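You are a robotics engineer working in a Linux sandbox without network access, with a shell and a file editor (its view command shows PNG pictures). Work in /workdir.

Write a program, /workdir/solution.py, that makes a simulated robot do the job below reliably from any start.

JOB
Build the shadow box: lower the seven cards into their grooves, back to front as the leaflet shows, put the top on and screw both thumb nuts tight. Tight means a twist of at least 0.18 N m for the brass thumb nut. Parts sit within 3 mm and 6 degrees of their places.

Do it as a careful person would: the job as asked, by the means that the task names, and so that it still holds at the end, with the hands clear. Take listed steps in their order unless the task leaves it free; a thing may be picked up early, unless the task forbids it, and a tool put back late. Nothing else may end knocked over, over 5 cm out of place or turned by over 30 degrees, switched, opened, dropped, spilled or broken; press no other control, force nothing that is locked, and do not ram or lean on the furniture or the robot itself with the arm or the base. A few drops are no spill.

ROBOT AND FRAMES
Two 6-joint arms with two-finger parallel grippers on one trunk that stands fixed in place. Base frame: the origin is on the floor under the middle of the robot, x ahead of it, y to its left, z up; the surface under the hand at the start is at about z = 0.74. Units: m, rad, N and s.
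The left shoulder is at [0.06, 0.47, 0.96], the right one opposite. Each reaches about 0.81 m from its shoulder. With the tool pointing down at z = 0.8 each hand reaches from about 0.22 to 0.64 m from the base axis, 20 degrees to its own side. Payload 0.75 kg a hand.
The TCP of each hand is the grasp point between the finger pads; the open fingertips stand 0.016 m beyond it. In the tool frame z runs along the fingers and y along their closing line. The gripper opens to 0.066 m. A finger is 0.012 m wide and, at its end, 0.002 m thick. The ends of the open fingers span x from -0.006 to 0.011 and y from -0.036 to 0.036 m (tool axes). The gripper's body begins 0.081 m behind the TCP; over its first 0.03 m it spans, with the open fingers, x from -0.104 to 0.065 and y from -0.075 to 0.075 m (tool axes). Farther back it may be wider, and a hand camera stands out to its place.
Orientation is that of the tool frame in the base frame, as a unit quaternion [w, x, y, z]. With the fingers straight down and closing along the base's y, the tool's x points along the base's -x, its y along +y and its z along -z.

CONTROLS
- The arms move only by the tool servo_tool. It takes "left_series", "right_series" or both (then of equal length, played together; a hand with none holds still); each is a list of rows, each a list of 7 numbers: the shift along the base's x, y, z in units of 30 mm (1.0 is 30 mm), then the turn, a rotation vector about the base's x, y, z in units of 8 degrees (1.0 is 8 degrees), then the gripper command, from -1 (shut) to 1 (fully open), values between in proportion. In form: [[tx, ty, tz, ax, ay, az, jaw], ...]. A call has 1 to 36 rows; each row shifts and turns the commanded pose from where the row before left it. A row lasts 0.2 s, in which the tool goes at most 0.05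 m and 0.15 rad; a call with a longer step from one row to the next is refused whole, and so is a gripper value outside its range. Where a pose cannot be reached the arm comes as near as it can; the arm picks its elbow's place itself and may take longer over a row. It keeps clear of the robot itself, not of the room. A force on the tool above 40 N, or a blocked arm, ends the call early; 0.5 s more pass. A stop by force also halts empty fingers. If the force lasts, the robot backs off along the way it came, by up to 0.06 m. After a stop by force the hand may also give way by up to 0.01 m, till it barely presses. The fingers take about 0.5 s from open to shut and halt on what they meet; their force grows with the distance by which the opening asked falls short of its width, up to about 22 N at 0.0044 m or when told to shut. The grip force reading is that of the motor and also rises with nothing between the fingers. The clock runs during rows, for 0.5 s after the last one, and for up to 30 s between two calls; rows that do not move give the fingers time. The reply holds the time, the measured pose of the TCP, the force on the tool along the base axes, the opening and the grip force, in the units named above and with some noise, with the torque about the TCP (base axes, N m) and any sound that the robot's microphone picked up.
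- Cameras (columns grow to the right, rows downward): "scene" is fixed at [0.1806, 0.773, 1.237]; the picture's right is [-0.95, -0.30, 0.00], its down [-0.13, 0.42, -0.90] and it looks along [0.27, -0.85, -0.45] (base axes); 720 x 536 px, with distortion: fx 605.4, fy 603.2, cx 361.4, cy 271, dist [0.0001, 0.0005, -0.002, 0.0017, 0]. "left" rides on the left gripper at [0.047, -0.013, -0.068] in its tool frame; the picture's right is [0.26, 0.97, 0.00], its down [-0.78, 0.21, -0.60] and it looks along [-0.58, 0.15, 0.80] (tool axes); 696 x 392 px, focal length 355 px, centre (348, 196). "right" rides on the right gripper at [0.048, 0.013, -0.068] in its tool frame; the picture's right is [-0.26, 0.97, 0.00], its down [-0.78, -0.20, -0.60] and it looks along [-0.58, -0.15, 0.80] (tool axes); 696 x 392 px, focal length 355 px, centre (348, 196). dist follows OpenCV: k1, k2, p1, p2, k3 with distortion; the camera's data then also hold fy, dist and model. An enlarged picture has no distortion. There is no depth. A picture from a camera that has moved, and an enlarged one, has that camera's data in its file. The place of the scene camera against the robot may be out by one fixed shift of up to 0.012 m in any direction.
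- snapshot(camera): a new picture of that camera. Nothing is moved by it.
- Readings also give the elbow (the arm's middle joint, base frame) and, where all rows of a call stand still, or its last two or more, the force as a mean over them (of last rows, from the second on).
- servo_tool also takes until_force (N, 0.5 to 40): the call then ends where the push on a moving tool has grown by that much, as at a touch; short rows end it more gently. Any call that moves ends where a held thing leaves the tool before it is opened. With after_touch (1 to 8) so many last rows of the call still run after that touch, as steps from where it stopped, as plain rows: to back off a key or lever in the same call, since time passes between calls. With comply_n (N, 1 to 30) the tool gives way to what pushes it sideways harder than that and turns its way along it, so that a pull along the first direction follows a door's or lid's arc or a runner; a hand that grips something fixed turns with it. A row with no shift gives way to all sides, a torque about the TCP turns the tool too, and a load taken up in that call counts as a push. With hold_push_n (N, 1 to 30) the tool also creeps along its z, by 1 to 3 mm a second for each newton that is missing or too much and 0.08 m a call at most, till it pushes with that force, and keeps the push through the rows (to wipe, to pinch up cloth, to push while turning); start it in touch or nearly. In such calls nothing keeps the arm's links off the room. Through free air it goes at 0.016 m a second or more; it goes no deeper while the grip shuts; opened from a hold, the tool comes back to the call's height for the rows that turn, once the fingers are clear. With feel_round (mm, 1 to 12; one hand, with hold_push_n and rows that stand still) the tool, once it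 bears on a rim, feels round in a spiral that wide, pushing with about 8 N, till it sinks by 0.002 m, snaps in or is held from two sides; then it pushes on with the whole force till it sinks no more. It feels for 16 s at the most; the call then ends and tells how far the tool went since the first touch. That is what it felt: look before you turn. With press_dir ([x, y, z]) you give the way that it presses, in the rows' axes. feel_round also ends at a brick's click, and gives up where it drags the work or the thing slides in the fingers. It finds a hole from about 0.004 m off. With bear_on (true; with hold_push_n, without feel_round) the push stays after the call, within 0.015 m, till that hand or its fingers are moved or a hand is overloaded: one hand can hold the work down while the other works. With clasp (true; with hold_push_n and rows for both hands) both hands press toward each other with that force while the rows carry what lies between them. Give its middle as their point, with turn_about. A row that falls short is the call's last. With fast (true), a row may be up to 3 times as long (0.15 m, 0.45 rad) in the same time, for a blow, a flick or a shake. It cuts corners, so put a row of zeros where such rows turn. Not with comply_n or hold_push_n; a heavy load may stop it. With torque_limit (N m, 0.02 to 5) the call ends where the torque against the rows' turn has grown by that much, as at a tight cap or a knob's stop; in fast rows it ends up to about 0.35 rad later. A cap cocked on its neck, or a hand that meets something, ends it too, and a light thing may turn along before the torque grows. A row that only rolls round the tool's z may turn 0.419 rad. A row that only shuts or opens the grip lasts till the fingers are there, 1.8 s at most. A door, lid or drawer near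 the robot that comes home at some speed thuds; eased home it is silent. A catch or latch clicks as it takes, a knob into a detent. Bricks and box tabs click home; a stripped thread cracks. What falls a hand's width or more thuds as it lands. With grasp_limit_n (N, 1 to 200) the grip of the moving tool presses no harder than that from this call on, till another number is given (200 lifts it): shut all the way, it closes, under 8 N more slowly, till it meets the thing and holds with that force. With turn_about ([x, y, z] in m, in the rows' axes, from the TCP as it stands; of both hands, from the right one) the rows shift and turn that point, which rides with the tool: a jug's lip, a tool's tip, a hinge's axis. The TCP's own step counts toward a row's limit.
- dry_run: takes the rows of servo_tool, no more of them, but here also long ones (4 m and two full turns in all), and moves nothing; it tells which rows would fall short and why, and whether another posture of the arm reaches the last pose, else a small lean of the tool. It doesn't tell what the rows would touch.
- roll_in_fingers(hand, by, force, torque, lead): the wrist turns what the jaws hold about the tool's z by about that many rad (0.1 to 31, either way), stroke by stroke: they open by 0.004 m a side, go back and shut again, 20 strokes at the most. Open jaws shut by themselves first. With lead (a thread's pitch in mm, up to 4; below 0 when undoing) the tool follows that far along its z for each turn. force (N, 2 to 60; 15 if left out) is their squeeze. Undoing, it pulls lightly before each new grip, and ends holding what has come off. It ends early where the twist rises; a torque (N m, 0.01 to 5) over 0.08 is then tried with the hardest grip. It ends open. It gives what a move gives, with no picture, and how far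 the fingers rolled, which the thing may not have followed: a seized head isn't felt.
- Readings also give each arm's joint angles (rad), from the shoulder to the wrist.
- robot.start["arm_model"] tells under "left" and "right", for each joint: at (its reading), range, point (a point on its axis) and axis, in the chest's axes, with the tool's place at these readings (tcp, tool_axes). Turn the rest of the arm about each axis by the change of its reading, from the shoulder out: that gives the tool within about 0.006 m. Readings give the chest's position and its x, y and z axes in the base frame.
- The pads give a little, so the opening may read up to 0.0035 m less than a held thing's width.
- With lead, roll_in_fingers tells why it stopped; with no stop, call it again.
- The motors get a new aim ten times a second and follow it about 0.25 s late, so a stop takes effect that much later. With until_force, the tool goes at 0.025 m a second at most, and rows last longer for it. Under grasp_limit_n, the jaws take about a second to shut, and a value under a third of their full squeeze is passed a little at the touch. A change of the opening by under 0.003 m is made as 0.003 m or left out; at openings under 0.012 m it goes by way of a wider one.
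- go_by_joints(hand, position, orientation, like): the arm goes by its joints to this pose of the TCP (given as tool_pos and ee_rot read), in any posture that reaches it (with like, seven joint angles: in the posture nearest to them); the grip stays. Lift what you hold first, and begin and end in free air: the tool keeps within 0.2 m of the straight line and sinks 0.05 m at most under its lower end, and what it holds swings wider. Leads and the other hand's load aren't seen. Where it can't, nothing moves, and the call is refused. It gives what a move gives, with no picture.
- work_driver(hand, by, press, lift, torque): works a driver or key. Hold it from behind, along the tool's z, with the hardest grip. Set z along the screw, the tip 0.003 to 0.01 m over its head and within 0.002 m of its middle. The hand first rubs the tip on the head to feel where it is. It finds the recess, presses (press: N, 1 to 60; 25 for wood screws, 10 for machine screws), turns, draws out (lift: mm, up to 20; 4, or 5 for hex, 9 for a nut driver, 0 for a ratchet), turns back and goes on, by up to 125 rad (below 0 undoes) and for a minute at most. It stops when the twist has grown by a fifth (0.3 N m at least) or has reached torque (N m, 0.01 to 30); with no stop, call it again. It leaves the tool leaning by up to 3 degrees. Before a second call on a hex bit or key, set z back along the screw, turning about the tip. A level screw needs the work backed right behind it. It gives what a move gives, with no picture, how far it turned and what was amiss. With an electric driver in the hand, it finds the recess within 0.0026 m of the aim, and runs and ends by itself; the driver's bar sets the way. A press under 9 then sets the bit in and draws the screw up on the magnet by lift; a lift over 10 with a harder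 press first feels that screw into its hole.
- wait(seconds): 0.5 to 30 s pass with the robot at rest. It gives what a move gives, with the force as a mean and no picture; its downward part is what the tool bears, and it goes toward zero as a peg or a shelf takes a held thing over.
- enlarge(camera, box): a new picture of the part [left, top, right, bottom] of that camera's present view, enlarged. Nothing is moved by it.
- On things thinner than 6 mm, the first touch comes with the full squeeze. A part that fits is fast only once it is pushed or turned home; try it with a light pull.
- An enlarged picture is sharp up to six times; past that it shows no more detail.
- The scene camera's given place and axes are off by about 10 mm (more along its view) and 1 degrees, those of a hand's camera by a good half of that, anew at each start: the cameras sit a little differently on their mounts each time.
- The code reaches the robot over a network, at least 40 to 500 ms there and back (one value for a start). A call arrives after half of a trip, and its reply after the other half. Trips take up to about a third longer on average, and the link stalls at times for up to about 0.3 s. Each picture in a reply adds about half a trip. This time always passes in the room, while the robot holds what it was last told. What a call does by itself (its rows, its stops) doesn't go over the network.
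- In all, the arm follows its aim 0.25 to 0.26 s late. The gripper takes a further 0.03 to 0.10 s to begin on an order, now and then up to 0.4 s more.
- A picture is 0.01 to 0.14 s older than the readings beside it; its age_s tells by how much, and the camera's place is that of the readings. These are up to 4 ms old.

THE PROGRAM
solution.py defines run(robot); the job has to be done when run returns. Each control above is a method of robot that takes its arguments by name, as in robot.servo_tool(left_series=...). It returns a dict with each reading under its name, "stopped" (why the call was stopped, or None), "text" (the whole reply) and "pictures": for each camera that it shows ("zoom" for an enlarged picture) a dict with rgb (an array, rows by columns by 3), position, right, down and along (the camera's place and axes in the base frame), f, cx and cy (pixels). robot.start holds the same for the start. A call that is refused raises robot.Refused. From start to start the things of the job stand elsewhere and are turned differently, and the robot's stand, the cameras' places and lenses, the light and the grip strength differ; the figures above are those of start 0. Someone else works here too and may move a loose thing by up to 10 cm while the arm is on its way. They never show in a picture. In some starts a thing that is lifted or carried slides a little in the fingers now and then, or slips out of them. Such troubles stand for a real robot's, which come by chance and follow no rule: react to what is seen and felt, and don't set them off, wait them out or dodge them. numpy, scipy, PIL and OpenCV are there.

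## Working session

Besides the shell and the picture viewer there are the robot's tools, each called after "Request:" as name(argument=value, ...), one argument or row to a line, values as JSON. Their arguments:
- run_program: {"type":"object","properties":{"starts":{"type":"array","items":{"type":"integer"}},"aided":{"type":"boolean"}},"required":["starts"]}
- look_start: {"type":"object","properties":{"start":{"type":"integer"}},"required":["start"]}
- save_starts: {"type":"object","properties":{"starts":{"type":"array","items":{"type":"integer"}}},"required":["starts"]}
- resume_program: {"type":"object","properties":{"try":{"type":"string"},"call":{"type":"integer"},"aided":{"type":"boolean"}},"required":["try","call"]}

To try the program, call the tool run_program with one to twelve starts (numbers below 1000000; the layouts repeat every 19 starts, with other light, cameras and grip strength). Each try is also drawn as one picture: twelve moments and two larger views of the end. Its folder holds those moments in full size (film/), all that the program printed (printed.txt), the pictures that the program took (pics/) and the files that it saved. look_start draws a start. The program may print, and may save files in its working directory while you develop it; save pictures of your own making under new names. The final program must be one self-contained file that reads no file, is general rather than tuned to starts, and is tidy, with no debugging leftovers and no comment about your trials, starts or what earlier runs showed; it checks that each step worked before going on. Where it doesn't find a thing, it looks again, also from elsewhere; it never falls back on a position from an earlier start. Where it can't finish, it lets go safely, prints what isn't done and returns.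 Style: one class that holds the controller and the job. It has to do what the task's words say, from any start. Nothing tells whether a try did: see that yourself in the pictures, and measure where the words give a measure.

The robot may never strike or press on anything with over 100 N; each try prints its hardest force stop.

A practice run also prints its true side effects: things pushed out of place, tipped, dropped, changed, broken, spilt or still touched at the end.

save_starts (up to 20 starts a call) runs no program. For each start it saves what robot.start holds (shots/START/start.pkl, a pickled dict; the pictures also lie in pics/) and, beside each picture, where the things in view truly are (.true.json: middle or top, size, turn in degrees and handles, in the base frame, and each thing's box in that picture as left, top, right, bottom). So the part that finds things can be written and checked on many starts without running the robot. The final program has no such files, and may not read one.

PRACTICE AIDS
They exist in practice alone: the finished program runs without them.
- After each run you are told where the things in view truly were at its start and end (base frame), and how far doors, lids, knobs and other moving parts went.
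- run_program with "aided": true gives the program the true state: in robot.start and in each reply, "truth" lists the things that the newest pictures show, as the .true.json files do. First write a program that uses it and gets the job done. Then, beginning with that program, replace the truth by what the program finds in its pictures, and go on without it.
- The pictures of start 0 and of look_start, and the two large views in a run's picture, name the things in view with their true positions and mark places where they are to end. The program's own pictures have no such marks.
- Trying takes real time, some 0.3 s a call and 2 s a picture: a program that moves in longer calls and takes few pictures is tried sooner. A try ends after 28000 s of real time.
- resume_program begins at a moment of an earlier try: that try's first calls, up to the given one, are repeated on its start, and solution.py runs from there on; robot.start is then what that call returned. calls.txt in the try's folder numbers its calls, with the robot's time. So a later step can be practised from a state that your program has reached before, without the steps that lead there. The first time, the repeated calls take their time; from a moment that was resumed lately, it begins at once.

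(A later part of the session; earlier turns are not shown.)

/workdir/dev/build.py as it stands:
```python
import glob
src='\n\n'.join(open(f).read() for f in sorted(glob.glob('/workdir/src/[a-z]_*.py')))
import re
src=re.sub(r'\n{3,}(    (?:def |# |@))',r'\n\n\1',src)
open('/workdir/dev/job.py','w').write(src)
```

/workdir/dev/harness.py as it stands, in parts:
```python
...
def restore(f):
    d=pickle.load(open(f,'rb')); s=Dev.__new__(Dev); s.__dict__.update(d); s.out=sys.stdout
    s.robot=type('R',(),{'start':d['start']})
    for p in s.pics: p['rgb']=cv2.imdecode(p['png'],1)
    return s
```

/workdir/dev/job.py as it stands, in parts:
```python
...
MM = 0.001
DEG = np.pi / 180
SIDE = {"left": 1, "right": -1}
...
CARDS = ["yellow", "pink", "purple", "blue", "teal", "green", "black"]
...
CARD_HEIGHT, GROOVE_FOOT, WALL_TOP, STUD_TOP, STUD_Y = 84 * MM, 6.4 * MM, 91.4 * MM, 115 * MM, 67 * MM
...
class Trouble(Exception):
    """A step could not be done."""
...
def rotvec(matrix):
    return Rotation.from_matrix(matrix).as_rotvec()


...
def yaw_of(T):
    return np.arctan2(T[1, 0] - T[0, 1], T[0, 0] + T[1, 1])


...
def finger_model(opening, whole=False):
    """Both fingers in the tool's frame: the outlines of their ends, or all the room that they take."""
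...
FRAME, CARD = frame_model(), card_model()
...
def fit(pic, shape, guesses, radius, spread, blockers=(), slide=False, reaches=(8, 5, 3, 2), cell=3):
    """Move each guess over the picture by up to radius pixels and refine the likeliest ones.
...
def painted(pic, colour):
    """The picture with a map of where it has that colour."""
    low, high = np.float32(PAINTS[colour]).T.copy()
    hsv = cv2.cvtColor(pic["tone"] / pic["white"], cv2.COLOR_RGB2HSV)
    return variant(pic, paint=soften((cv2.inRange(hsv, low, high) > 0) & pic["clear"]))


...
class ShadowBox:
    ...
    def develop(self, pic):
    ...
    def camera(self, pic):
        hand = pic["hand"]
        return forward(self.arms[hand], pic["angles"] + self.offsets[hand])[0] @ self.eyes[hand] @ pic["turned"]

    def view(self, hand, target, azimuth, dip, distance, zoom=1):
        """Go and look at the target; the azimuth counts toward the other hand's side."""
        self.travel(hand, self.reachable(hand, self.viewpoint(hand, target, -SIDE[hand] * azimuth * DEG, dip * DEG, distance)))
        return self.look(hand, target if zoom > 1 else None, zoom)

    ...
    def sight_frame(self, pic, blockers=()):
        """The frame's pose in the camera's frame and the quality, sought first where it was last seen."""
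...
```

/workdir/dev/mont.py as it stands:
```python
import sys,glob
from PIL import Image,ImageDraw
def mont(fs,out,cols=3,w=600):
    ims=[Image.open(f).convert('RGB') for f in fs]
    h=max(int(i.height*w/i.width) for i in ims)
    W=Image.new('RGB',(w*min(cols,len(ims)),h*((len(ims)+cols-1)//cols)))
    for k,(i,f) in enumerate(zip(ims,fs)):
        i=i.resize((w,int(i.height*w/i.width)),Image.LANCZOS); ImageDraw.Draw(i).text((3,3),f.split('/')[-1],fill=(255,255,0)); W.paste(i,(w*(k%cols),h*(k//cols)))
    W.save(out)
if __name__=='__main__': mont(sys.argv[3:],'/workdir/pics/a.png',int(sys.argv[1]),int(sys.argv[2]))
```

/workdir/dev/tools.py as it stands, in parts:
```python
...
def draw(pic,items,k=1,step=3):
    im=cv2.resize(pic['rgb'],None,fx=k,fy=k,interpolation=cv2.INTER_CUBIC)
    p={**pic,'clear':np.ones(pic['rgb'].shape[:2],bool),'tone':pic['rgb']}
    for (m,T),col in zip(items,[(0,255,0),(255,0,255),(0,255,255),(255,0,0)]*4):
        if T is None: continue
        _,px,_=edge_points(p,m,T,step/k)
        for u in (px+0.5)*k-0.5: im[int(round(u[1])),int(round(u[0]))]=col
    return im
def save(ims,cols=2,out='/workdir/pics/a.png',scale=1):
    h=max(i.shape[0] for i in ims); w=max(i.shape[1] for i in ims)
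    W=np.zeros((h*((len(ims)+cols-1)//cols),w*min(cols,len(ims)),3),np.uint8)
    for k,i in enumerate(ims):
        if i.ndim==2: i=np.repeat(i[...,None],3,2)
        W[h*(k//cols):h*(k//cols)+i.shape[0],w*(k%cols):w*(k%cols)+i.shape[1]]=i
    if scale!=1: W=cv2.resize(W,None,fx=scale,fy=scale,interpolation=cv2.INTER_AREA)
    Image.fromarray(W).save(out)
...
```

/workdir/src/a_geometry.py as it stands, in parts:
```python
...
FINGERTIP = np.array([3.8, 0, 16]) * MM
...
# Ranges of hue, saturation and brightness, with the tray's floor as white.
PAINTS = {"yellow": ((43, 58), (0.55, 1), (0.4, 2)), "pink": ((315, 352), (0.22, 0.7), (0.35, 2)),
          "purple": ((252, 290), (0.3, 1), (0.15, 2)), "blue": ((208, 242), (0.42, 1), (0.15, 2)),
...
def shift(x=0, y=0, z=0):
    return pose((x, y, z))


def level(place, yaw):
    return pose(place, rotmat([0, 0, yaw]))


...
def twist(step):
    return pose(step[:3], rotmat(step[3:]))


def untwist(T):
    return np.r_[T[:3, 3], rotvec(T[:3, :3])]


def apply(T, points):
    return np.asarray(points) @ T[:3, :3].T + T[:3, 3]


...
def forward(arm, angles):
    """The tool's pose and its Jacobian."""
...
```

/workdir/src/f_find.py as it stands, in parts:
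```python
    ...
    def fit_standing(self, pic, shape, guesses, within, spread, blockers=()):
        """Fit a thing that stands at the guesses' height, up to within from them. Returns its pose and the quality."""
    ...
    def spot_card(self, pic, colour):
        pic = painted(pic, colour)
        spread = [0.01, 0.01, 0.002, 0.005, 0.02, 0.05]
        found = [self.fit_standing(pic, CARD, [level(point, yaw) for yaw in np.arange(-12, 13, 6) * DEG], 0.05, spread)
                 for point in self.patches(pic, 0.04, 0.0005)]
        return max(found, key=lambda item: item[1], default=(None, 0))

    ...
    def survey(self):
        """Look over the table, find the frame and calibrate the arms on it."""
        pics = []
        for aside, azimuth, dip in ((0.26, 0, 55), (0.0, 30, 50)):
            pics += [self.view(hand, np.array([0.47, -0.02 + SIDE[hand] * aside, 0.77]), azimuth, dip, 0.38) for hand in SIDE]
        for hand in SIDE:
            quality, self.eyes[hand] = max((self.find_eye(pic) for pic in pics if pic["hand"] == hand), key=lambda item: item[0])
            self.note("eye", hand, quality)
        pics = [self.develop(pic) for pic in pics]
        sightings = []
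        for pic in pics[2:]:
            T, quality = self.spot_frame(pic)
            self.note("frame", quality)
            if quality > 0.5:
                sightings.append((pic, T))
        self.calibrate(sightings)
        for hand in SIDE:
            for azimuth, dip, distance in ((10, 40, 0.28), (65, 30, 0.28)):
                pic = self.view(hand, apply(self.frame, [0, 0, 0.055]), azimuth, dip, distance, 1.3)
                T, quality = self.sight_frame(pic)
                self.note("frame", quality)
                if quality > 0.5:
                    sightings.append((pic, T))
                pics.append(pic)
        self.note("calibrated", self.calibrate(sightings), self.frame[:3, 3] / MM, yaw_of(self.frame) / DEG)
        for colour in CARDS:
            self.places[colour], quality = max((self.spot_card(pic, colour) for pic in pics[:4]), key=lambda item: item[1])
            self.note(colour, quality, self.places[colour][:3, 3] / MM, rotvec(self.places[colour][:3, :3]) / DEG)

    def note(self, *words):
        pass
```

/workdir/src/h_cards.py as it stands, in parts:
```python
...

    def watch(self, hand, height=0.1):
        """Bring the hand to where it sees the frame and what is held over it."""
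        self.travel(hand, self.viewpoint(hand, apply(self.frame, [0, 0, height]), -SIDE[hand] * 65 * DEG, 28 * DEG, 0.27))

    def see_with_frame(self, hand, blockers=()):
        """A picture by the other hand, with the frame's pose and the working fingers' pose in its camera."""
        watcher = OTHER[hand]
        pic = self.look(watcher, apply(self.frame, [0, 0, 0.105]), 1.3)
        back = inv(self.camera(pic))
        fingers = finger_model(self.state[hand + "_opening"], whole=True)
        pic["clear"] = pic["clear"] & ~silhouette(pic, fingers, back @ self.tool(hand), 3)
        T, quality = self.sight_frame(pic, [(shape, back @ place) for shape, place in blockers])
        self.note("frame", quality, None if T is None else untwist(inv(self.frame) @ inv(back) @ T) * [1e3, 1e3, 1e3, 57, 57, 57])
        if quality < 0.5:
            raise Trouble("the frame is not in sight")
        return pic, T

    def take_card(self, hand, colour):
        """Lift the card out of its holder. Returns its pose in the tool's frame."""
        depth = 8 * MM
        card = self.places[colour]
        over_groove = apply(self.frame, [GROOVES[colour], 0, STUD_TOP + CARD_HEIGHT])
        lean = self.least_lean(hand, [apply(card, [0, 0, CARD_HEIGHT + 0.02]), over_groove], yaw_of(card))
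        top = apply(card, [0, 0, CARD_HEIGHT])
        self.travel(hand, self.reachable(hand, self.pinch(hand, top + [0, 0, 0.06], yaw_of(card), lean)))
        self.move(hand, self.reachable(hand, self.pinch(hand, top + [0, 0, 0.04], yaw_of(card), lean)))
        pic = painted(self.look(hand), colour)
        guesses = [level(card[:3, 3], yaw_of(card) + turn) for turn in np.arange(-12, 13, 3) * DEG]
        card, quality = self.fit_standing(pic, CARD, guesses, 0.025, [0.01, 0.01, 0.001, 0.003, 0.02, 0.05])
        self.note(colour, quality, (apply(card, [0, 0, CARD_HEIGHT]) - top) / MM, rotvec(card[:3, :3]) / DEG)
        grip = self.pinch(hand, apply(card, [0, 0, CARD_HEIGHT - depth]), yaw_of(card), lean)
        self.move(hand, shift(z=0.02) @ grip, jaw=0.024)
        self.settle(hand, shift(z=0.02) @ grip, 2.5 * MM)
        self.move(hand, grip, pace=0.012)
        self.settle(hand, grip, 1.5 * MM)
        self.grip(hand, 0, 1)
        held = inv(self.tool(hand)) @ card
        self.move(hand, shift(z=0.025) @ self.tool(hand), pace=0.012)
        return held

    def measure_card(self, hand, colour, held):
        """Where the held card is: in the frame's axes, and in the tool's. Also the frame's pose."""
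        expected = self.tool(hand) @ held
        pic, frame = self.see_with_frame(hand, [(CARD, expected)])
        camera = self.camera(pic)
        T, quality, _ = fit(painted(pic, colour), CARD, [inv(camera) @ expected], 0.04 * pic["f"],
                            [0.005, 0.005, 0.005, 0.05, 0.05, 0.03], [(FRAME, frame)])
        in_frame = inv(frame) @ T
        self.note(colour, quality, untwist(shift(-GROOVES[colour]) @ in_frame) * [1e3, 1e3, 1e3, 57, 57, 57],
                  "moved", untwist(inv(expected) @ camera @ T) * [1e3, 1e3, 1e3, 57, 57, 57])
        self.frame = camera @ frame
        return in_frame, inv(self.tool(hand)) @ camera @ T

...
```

```bash
cd /workdir && cat runs/015_start25/log.txt; python3 dev/mont.py 2 696 $(ls runs/015_start25/pics/*.png | tail -6)
```

```text
  1   2.2   mv left [ 299.  238. 1013.] [-5. -7.  1.] err [-1.6  1.   6.3] 0.4deg st 0.406 F [4.3, -4.7, 4.7] op 0.066
  3   4.5   mv right [ 299. -280. 1014.] [5. 7. 1.] err [ 1.6 -2.4  5.3] 0.4deg st 0.387 F [4.4, 3.3, 4.7] op 0.066
  5   7.0   mv left [303.  74. 997.] [-35.  -8.   0.] err [ 1.1  1.6 -8.7] 1.3deg st 0.500 F [-5.0, 8.2, -5.5] op 0.066
  7   9.4   mv right [ 305. -116.  998.] [35.  8.  0.] err [ -3.3  -0.5 -10.6] 1.1deg st 0.471 F [0.0, 0.8, -1.2] op 0.066
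  8   9.4 eye left 0.981
  8   9.4 eye right 0.932
  8   9.4 frame 0.778
  8   9.4 frame 0.678
  9  13.4   mv left [247.  37. 928.] [-16.  -9. -12.] err [-1.1 -1.3  0.8] 1.1deg st 0.455 F [3.4, -7.5, 3.4] op 0.066
 10  13.4 frame 0.646
 11  17.0   mv left [322. 167. 899.] [-72. -25.  -3.] err [ 0.9 -0.4  6.5] 1.3deg st 0.355 F [1.4, -1.5, -0.1] op 0.066
 12  17.0 frame 0.704
 13  19.4   mv right [248. -14. 928.] [ 16.   9. -12.] err [-1.8 -3.8 -1.3] 1.5deg st 0.475 F [-2.0, -4.9, -3.5] op 0.066
 14  19.4 frame 0.599
 15  23.3   mv right [ 325. -143.  900.] [72. 25. -3.] err [2.2 4.6 5.7] 2.3deg st 0.372 F [2.7, 2.5, -0.2] op 0.066
 16  23.3 frame 0.683
 16  23.3 calibrated [0.23 0.16 0.24 0.18 0.4  0.16] [397.78  10.87 748.15] -0.193
 16  23.3 yellow 0.459 [466.79 191.24 749.97] [ 0.23 -0.61  0.3 ]
 16  23.3 pink 0.453 [292.47 196.04 748.41] [ 0.03 -0.35 -0.08]
 16  23.3 purple 0.522 [ 417.87 -179.63  744.54] [ 0.03 -0.52 -0.24]
 16  23.3 blue 0.637 [412.33 195.75 745.97] [ 0.03 -0.36  0.01]
 16  23.3 teal 0.619 [ 479.32 -178.77  746.35] [-0.05 -1.11 -0.7 ]
 16  23.3 green 0.663 [352.06 195.99 747.16] [ 0.04 -0.36  0.04]
 16  23.3 black 0.496 [ 356.34 -179.94  748.59] [ 0.07 -0.92 -0.12]
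 17  26.9   mv right [ 328. -139.  936.] [72. 27. -4.] err [-0.9 -2.7 -3.7] 0.7deg st 0.383 F [-3.1, -2.9, -4.5] op 0.066
 18  32.8   mv left [466. 201. 907.] [ 90. -24.  -0.] err [-2.9  1.8 -6.5] 2.5deg st 0.465 F [-9.5, 3.5, -2.3] op 0.066
 19  34.0   mv left [466. 201. 887.] [ 90. -24.  -0.] err [ 1.9 -0.5  0.6] 0.4deg st 0.460 F [2.6, -1.3, -0.4] op 0.066
 20  34.0 yellow 0.605 [  8.17 -24.99   0.12] [-0.9   1.93 -0.17]
 21  35.8   mv left [474. 176. 859.] [ 90. -24.   0.] err [-3.9  3.6 -3.8] 0.5deg st 0.473 F [1.5, -0.7, -1.4] op 0.0241
 22  37.0   mv left [474. 176. 859.] [ 90. -24.   0.] err [ 0.1 -0.3 -1. ] 0.3deg st 0.473 F [-2.7, 2.5, -2.9] op 0.0241
 23  38.5   mv left [474. 176. 839.] [ 90. -24.   0.] err [ 2.3 -1.9  2.9] 0.6deg st 0.470 F [4.5, -1.7, -0.3] op 0.0241
 24  39.8   mv left [474. 176. 839.] [ 90. -24.   0.] err [ 1.3 -1.4  1.7] 0.4deg st 0.470 F [8.1, -3.3, 0.4] op 0.0241
 25  41.0   mv left [474. 176. 839.] [ 90. -24.   0.] err [0.3 0.  0.1] 0.2deg st 0.470 F [8.7, -3.7, 0.2] op 0.0241
 27  43.6   mv left [474. 176. 864.] [ 90. -24.  -0.] err [-1.9  0.7 -4.6] 0.8deg st 0.473 F [-0.3, -0.5, -3.0] op 0.0013
 28  45.4   mv left [472. 177. 964.] [ 90. -24.   1.] err [ 4.5 -0.3  1.1] 0.4deg st 0.502 F [-2.8, 0.6, -3.9] op 0.0013
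 29  47.6   mv left [424.  21. 964.] [ 90. -23.  -2.] err [-0.8  0.  -3.2] 0.5deg st 0.549 F [-7.0, 7.7, -5.3] op 0.0013
 30  47.6 frame 0.703 [-0.24 -0.16 -0.08 -0.04  0.09  0.04]
 30  47.6 yellow 0.522 [ -7.48   6.42 126.81   1.63  -2.84   1.29] moved [-7.28  5.69  2.98  1.2  -2.38  1.43]
 31  49.4   mv left [435.  17. 953.] [ 89. -24.   1.] err [-0.6 -0.6  0.3] 0.2deg st 0.559 F [-9.0, 9.0, -4.7] op 0.0013
 32  50.9   mv left [435.  17. 930.] [ 89. -24.   1.] err [ 1.4 -1.5  5.4] 0.7deg st 0.552 F [6.6, -6.5, 4.0] op 0.0013
 33  50.9 frame 0.683 [-0.05  0.16 -0.16  0.03 -0.01  0.02]
 33  50.9 yellow 0.48 [ -5.74   5.47 108.41   1.85  -1.64   1.66] moved [-7.47  7.96  6.52  2.5  -1.45  1.56]
 34  52.6   mv left [445.  12. 923.] [ 88. -27.   3.] err [ 1.   1.8 10.1] 1.0deg st 0.559 F [-6.7, 8.7, 4.1] op 0.0013
 35  52.6 frame 0.681 [ 0.08 -0.08 -0.1  -0.01  0.01 -0.  ]
 35  52.6 yellow 0.362 [ -4.49   5.15 108.37   4.14   0.75   0.33] moved [-5.81  4.53  1.95  4.9   1.12 -0.16]
 36  54.4   mv left [449.  14. 921.] [ 87. -31.   2.] err [ 1.  -1.4 10.5] 1.4deg st 0.546 F [8.6, -3.9, 13.5] op 0.002
 37  54.4 frame 0.686 [ 0.01 -0.13  0.07  0.01 -0.01 -0.02]
 37  54.4 yellow 0.26 [ -1.68   0.43 106.25   3.66  -0.21  -0.83] moved [-4.13  2.95 -0.05  4.5   0.81 -1.14]
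 38  56.2   mv left [452.  17. 922.] [ 88. -36.   1.] err [-1.3 -4.2  8.8] 1.3deg st 0.532 F [4.1, -1.6, 15.6] op 0.0023
 39  56.2 frame 0.688 [ 0.03 -0.08  0.03 -0.01 -0.   -0.02]
 39  56.2 yellow 0.32 [ 1.21 -7.39 99.44  0.34 -1.56 -2.12] moved [ 1.74 -1.54 -5.62  1.48 -1.01 -2.1 ]
 40  58.3    servo_tool STOP stopped in row 6 (left hand): the force on the tool passed its limit at 40 N (the readings are from after the stop); the commanded pose is now the measured one ['stops so far: 1, the hardest at 40 N', 'stopped in row 6 (left hand): the force on the tool passed its limit at 40 N (the readings are from after the stop); the commanded pose is now the measured one']
 40  58.3   mv left [451.  22. 902.] [ 91. -38.   0.] err [10.  -7.2 23.5] 3.4deg st 0.520 F [-6.9, 6.9, 3.4] op 0.004
 41  58.3 frame 0.47 [ 1.12  2.44  0.67  2.46  2.88 -0.03]
```

View /workdir/pics/a.png

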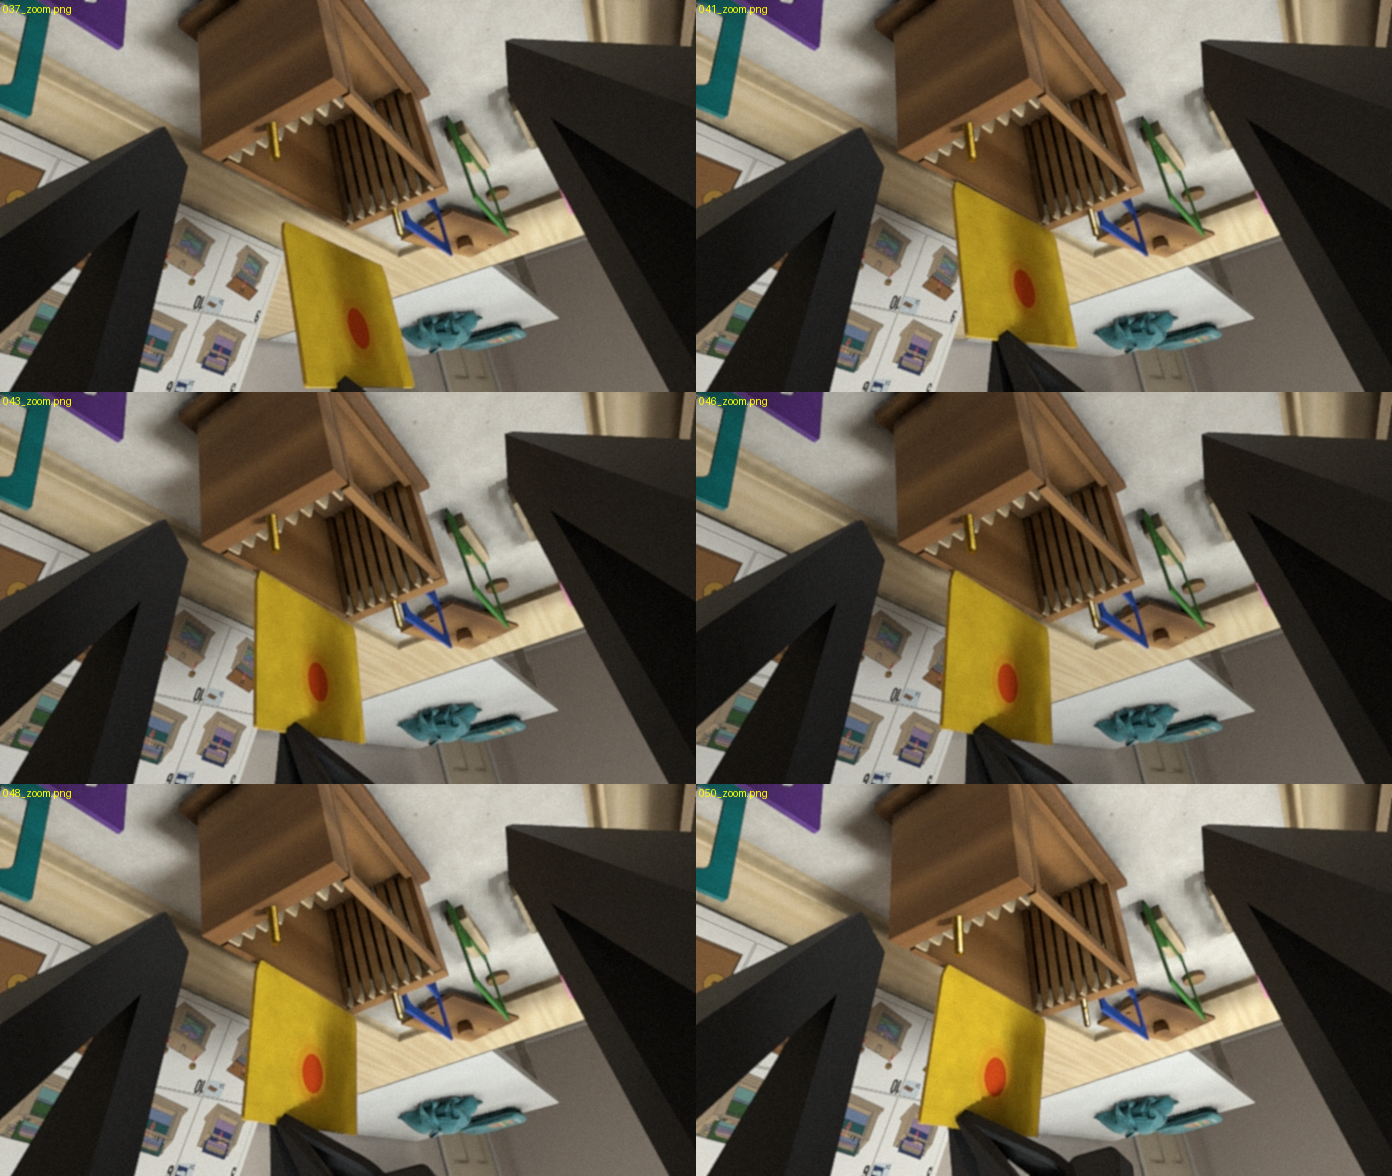

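```bash
cd /workdir && cat > t.py <<'E'
import sys; sys.path.insert(0,'dev')
from tools import *
s=restore('runs/015_start25/log.pkl'); ims=[]
P=[s.develop(p) for p in s.pics if p['tag']=='yellow']
for p in P[:3]:
    q=painted(p,'yellow'); ims+=[p['rgb'],np.uint8(q['paint']*255)]
ims+= [cv2.resize(P[2]['rgb'][170:366,180:528],None,fx=2,fy=2,interpolation=cv2.INTER_CUBIC)]
ims+= [cv2.resize(P[0]['rgb'][0:392,250:450],None,fx=1,fy=1,interpolation=cv2.INTER_CUBIC)]
save(ims)
E
python3 t.py
```

```text
(no output)
```

View /workdir/pics/a.png

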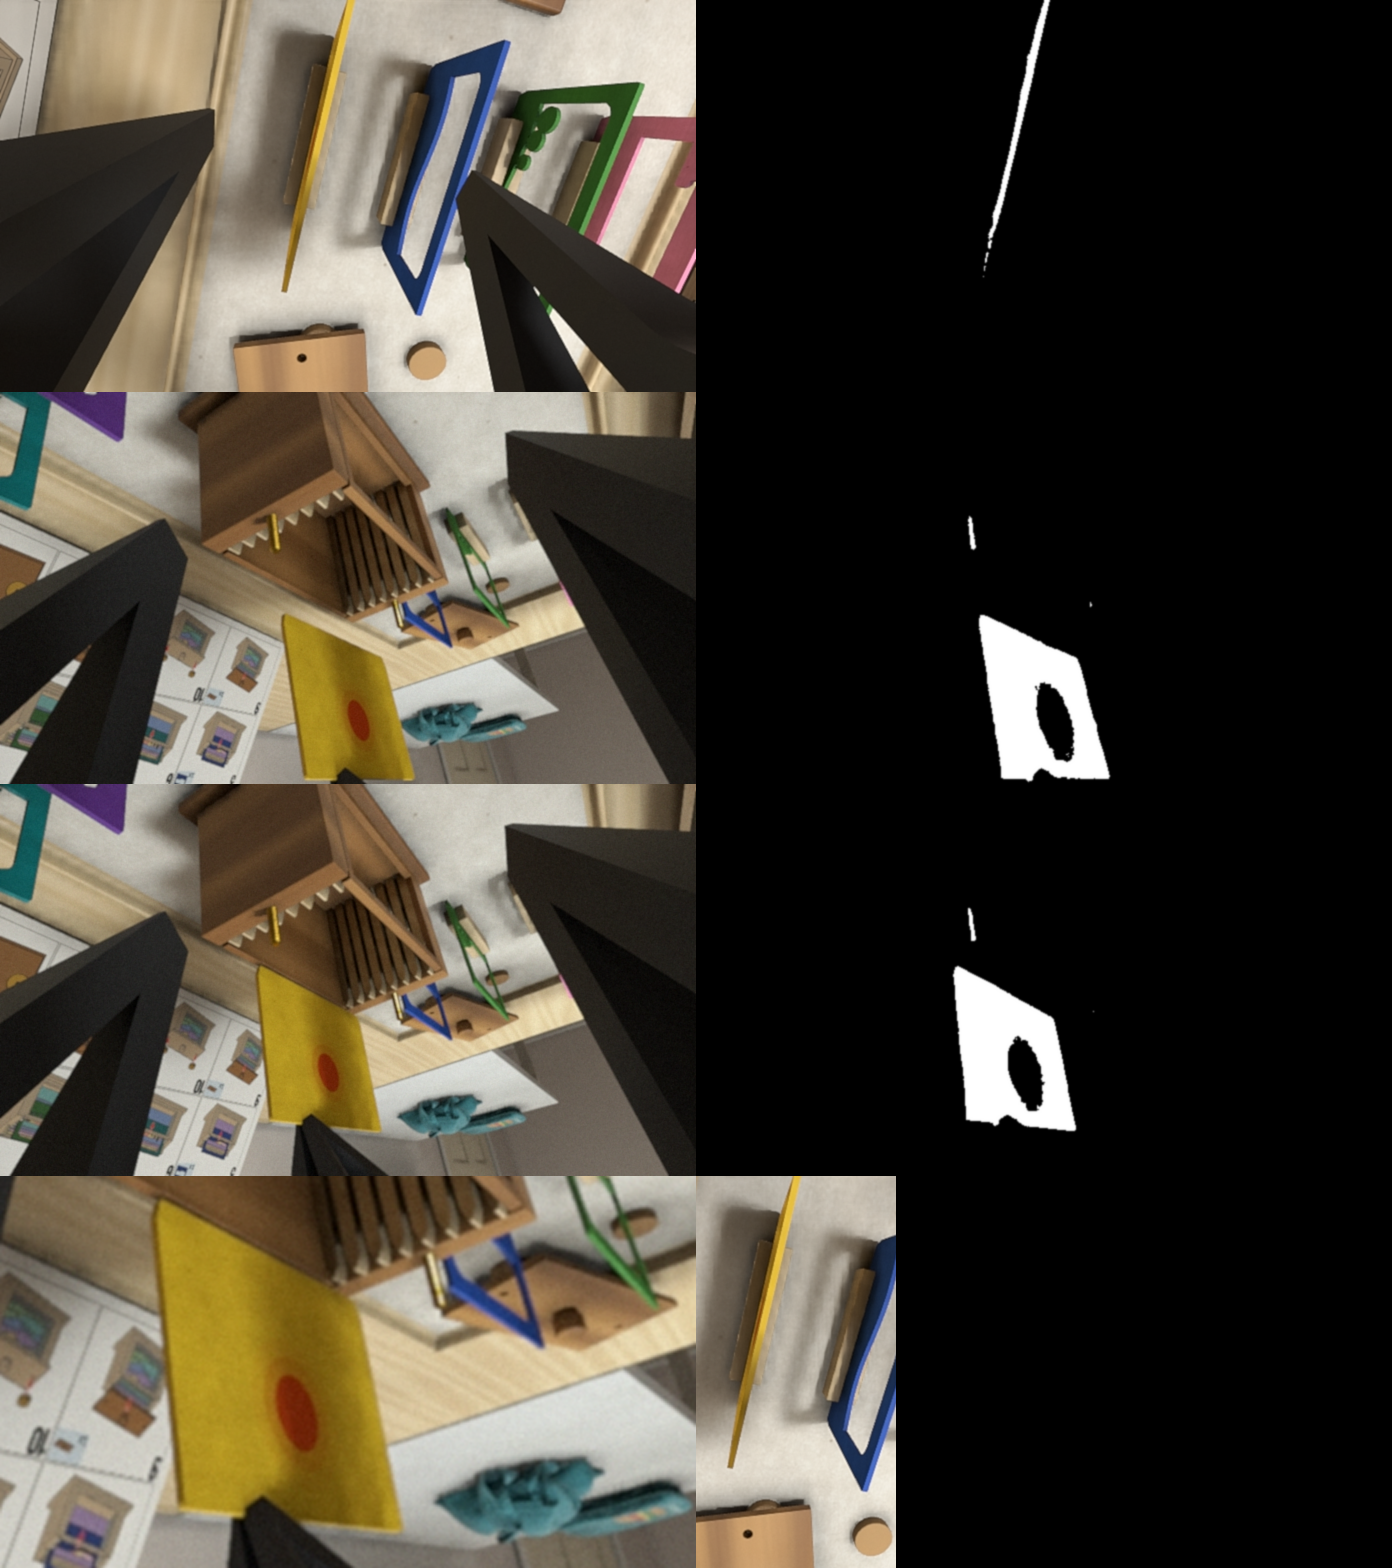

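```bash
cd /workdir && sed -i 's/"yellow": ((43, 58), (0.55, 1), (0.4, 2))/"yellow": ((37, 60), (0.58, 1), (0.25, 2))/' src/a_geometry.py && python3 dev/build.py && cat > t.py <<'E'
import sys; sys.path.insert(0,'dev')
from tools import *
s=restore('runs/015_start25/log.pkl'); ims=[]; s.frame=level([.39778,.01087,.74815],0)
P=[s.develop(p) for p in s.pics if p['tag']=='yellow']
U=[1e3]*3+[57]*3
for p in P[1:5]:
    F,g=s.sight_frame(p); tool=forward(s.arms['left'],p['both']['left'][0]+s.offsets['left'])[0]
    tip=apply(inv(s.camera(p)@F)@tool,FINGERTIP)
    G=F@shift(*(tip+[0,.02,-.076]))
    q=painted(p,'yellow')
    T,g,H=fit(q,CARD,[G@twist([0,0,0,a,b,0]) for a in(-.1,-.05,0,.05,.1) for b in (-.05,0,.05)],30,[.02]*3+[.2]*3)
    print(g,tip*1e3,untwist(inv(F)@T)*U,'sd',np.sqrt(np.diag(inv(H)))*U,'tip in card',apply(inv(inv(F)@T),tip)*1e3)
    ims.append(draw(p,[(CARD,T),(FRAME,F),(finger_model(p['both']['left'][1]),inv(s.camera(p))@tool)],3)[500:,600:1400])
save(ims)
E
python3 t.py
```

```text
0.9507889573479078 [ 26.11   0.34 199.79] [ 26.27  26.43 121.26   0.22  -2.1   -0.35] sd [ 6.87 12.55  6.28  1.43  0.88  1.58] tip in card [  2.89 -25.78  78.58]
0.8887804588555691 [ 38.53  -6.03 174.93] [38.37 23.7  91.7  -0.74  0.42 -0.92] sd [0.54 1.07 0.38 0.27 0.32 0.2 ] tip in card [  0.03 -30.79  82.85]
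0.8661105703218407 [ 46.93  -8.06 172.98] [38.38 21.56 92.07  0.5   5.92 -3.14] sd [0.56 1.07 0.35 0.29 0.33 0.21] tip in card [  1.71 -28.62  81.7 ]
0.8708079353363841 [ 51.81 -10.03 172.68] [39.62 20.78 91.89  0.48  9.18 -3.78] sd [0.54 0.98 0.3  0.24 0.33 0.2 ] tip in card [  1.06 -29.68  82.11]
```

View /workdir/pics/a.png

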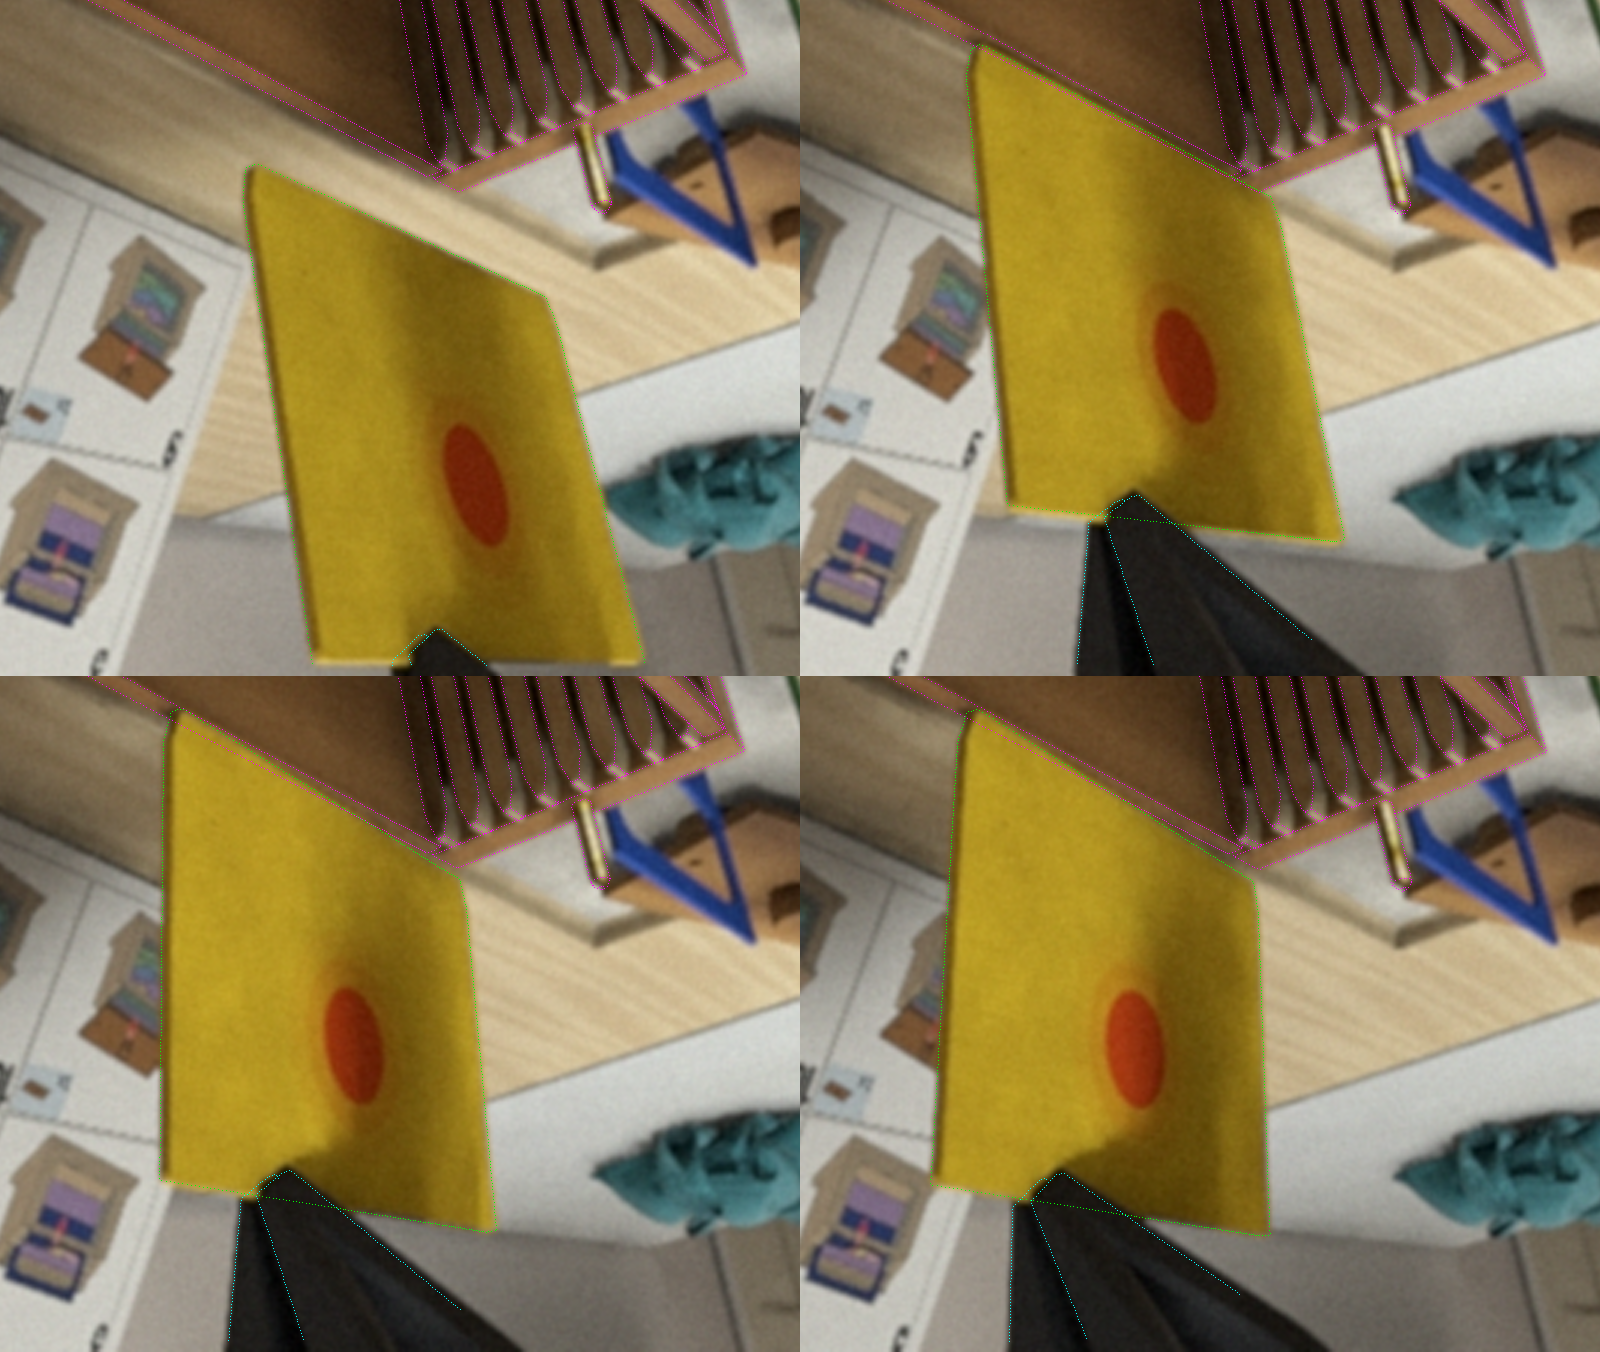

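```bash
cd /workdir && python3 - <<'E'
s=open('src/h_cards.py').read()
s=s.replace("def watch(self, hand, height=0.1)","def watch(self, hand, height=0.115)").replace("28 * DEG, 0.27))","28 * DEG, 0.28))")
s=s.replace("apply(self.frame, [0, 0, 0.105]), 1.3)","apply(self.frame, [0, 0, 0.125]), 1.2)")
s=s.replace('''        card, quality = self.fit_standing(pic, CARD, guesses, 0.025, [0.01, 0.01, 0.001, 0.003, 0.02, 0.05])
        self.note(colour, quality, (apply(card, [0, 0, CARD_HEIGHT]) - top) / MM, rotvec(card[:3, :3]) / DEG)
''','''        seen, quality = self.fit_standing(pic, CARD, guesses, 0.015, [0.01, 0.01, 0.001, 0.003, 0.02, 0.05])
        self.note(colour, quality, (apply(seen, [0, 0, CARD_HEIGHT]) - top) / MM, rotvec(seen[:3, :3]) / DEG)
        card = level(card[:3, 3], yaw_of(seen)) @ shift(-apply(inv(seen), top)[0])
''')
s=s.replace('''        T, quality, _ = fit(painted(pic, colour), CARD, [inv(camera) @ expected], 0.04 * pic["f"],
                            [0.005, 0.005, 0.005, 0.05, 0.05, 0.03], [(FRAME, frame)])
''','''        pic, spread = painted(pic, colour), [0.01] * 3 + [0.1] * 3
        grip = shift(z=CARD_HEIGHT)
        slid = [shift(y=y) @ grip @ twist([0, 0, 0, roll * DEG, 0, 0]) @ inv(grip) for y in np.linspace(-0.02, 0.02, 7) for roll in range(-16, 17, 4)]
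        for changes in ([np.eye(4)], slid):
            T, quality, _ = fit(pic, CARD, [inv(camera) @ expected @ c for c in changes], 0.05 * pic["f"], spread, [(FRAME, frame)])
            if quality > 0.8:
                break
''').replace('''        self.frame = camera @ frame
''','''        if quality < 0.6:
            raise Trouble("the card is not in sight")
        self.frame = camera @ frame
''')
open('src/h_cards.py','w').write(s)
s=open('src/f_find.py').read()
s=s.replace('''
    def note(self''','''        for hand in SIDE:
            own = [colour for colour in CARDS if SIDE[hand] * (self.places[colour] - self.frame)[1, 3] > 0]
            middle = np.mean([self.places[colour][:3, 3] for colour in own], axis=0) + [0, 0, 0.05]
            pic = self.view(hand, middle, 8, 52, 0.33)
            for colour in own:
                self.places[colour], quality = self.spot_card(pic, colour)
                self.note(colour, quality, self.places[colour][:3, 3] / MM, rotvec(self.places[colour][:3, :3]) / DEG)

    def note(self''')
open('src/f_find.py','w').write(s)
E
python3 dev/build.py
```

```text
(no output)
```

Request:
run_program(
  starts=[25],
  aided=true,
)

```text
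start 25: the program ran to its end; ended at 149 s after 98 calls; force stops 0; side effects: none; picture: runs/016_start25/film.png
truly, at the start (base frame, m): black tree card middle [0.36, -0.18, 0.787], turned -90.0 degrees; green meadow card middle [0.355, 0.195, 0.787], turned -90.0 degrees; teal pine wood card middle [0.48, -0.18, 0.787], turned -90.0 degrees; blue hill card middle [0.415, 0.195, 0.787], turned -90.0 degrees; purple mountain card middle [0.42, -0.18, 0.787], turned -90.0 degrees; pink cloud card middle [0.295, 0.195, 0.787], turned -90.0 degrees; yellow sun card middle [0.475, 0.195, 0.787], turned -90.0 degrees; oak top with a knob middle [0.431, 0.401, 0.767], turned 107.0 degrees; brass thumb nut middle [0.455, -0.3, 0.751], turned 90.0 degrees; brass thumb nut middle [0.385, -0.3, 0.751], turned 90.0 degrees; grooved oak frame middle [0.399, 0.01, 0.802], turned -90.0 degrees; shadow box project tray middle [0.38, 0.01, 0.75], turned -90.0 degrees
truly, at the end (base frame, m): black tree card middle [0.36, -0.18, 0.787], turned -90.0 degrees; green meadow card middle [0.355, 0.195, 0.787], turned -90.0 degrees; teal pine wood card middle [0.48, -0.18, 0.787], turned -90.0 degrees; blue hill card middle [0.415, 0.195, 0.787], turned -90.0 degrees; purple mountain card middle [0.408, 0.007, 0.797], turned -91.0 degrees; pink cloud card middle [0.417, 0.007, 0.797], turned -91.0 degrees; yellow sun card middle [0.426, 0.007, 0.797], turned -91.0 degrees; oak top with a knob middle [0.431, 0.401, 0.767], turned 107.0 degrees; brass thumb nut middle [0.455, -0.3, 0.751], turned 90.0 degrees; brass thumb nut middle [0.385, -0.3, 0.751], turned 90.0 degrees; grooved oak frame middle [0.399, 0.007, 0.802], turned -91.0 degrees; shadow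 box project tray middle [0.38, 0.01, 0.75], turned -90.0 degrees; shadow box leaflet middle [0.708, 0.051, 0.873], turned -95.0 degrees
```

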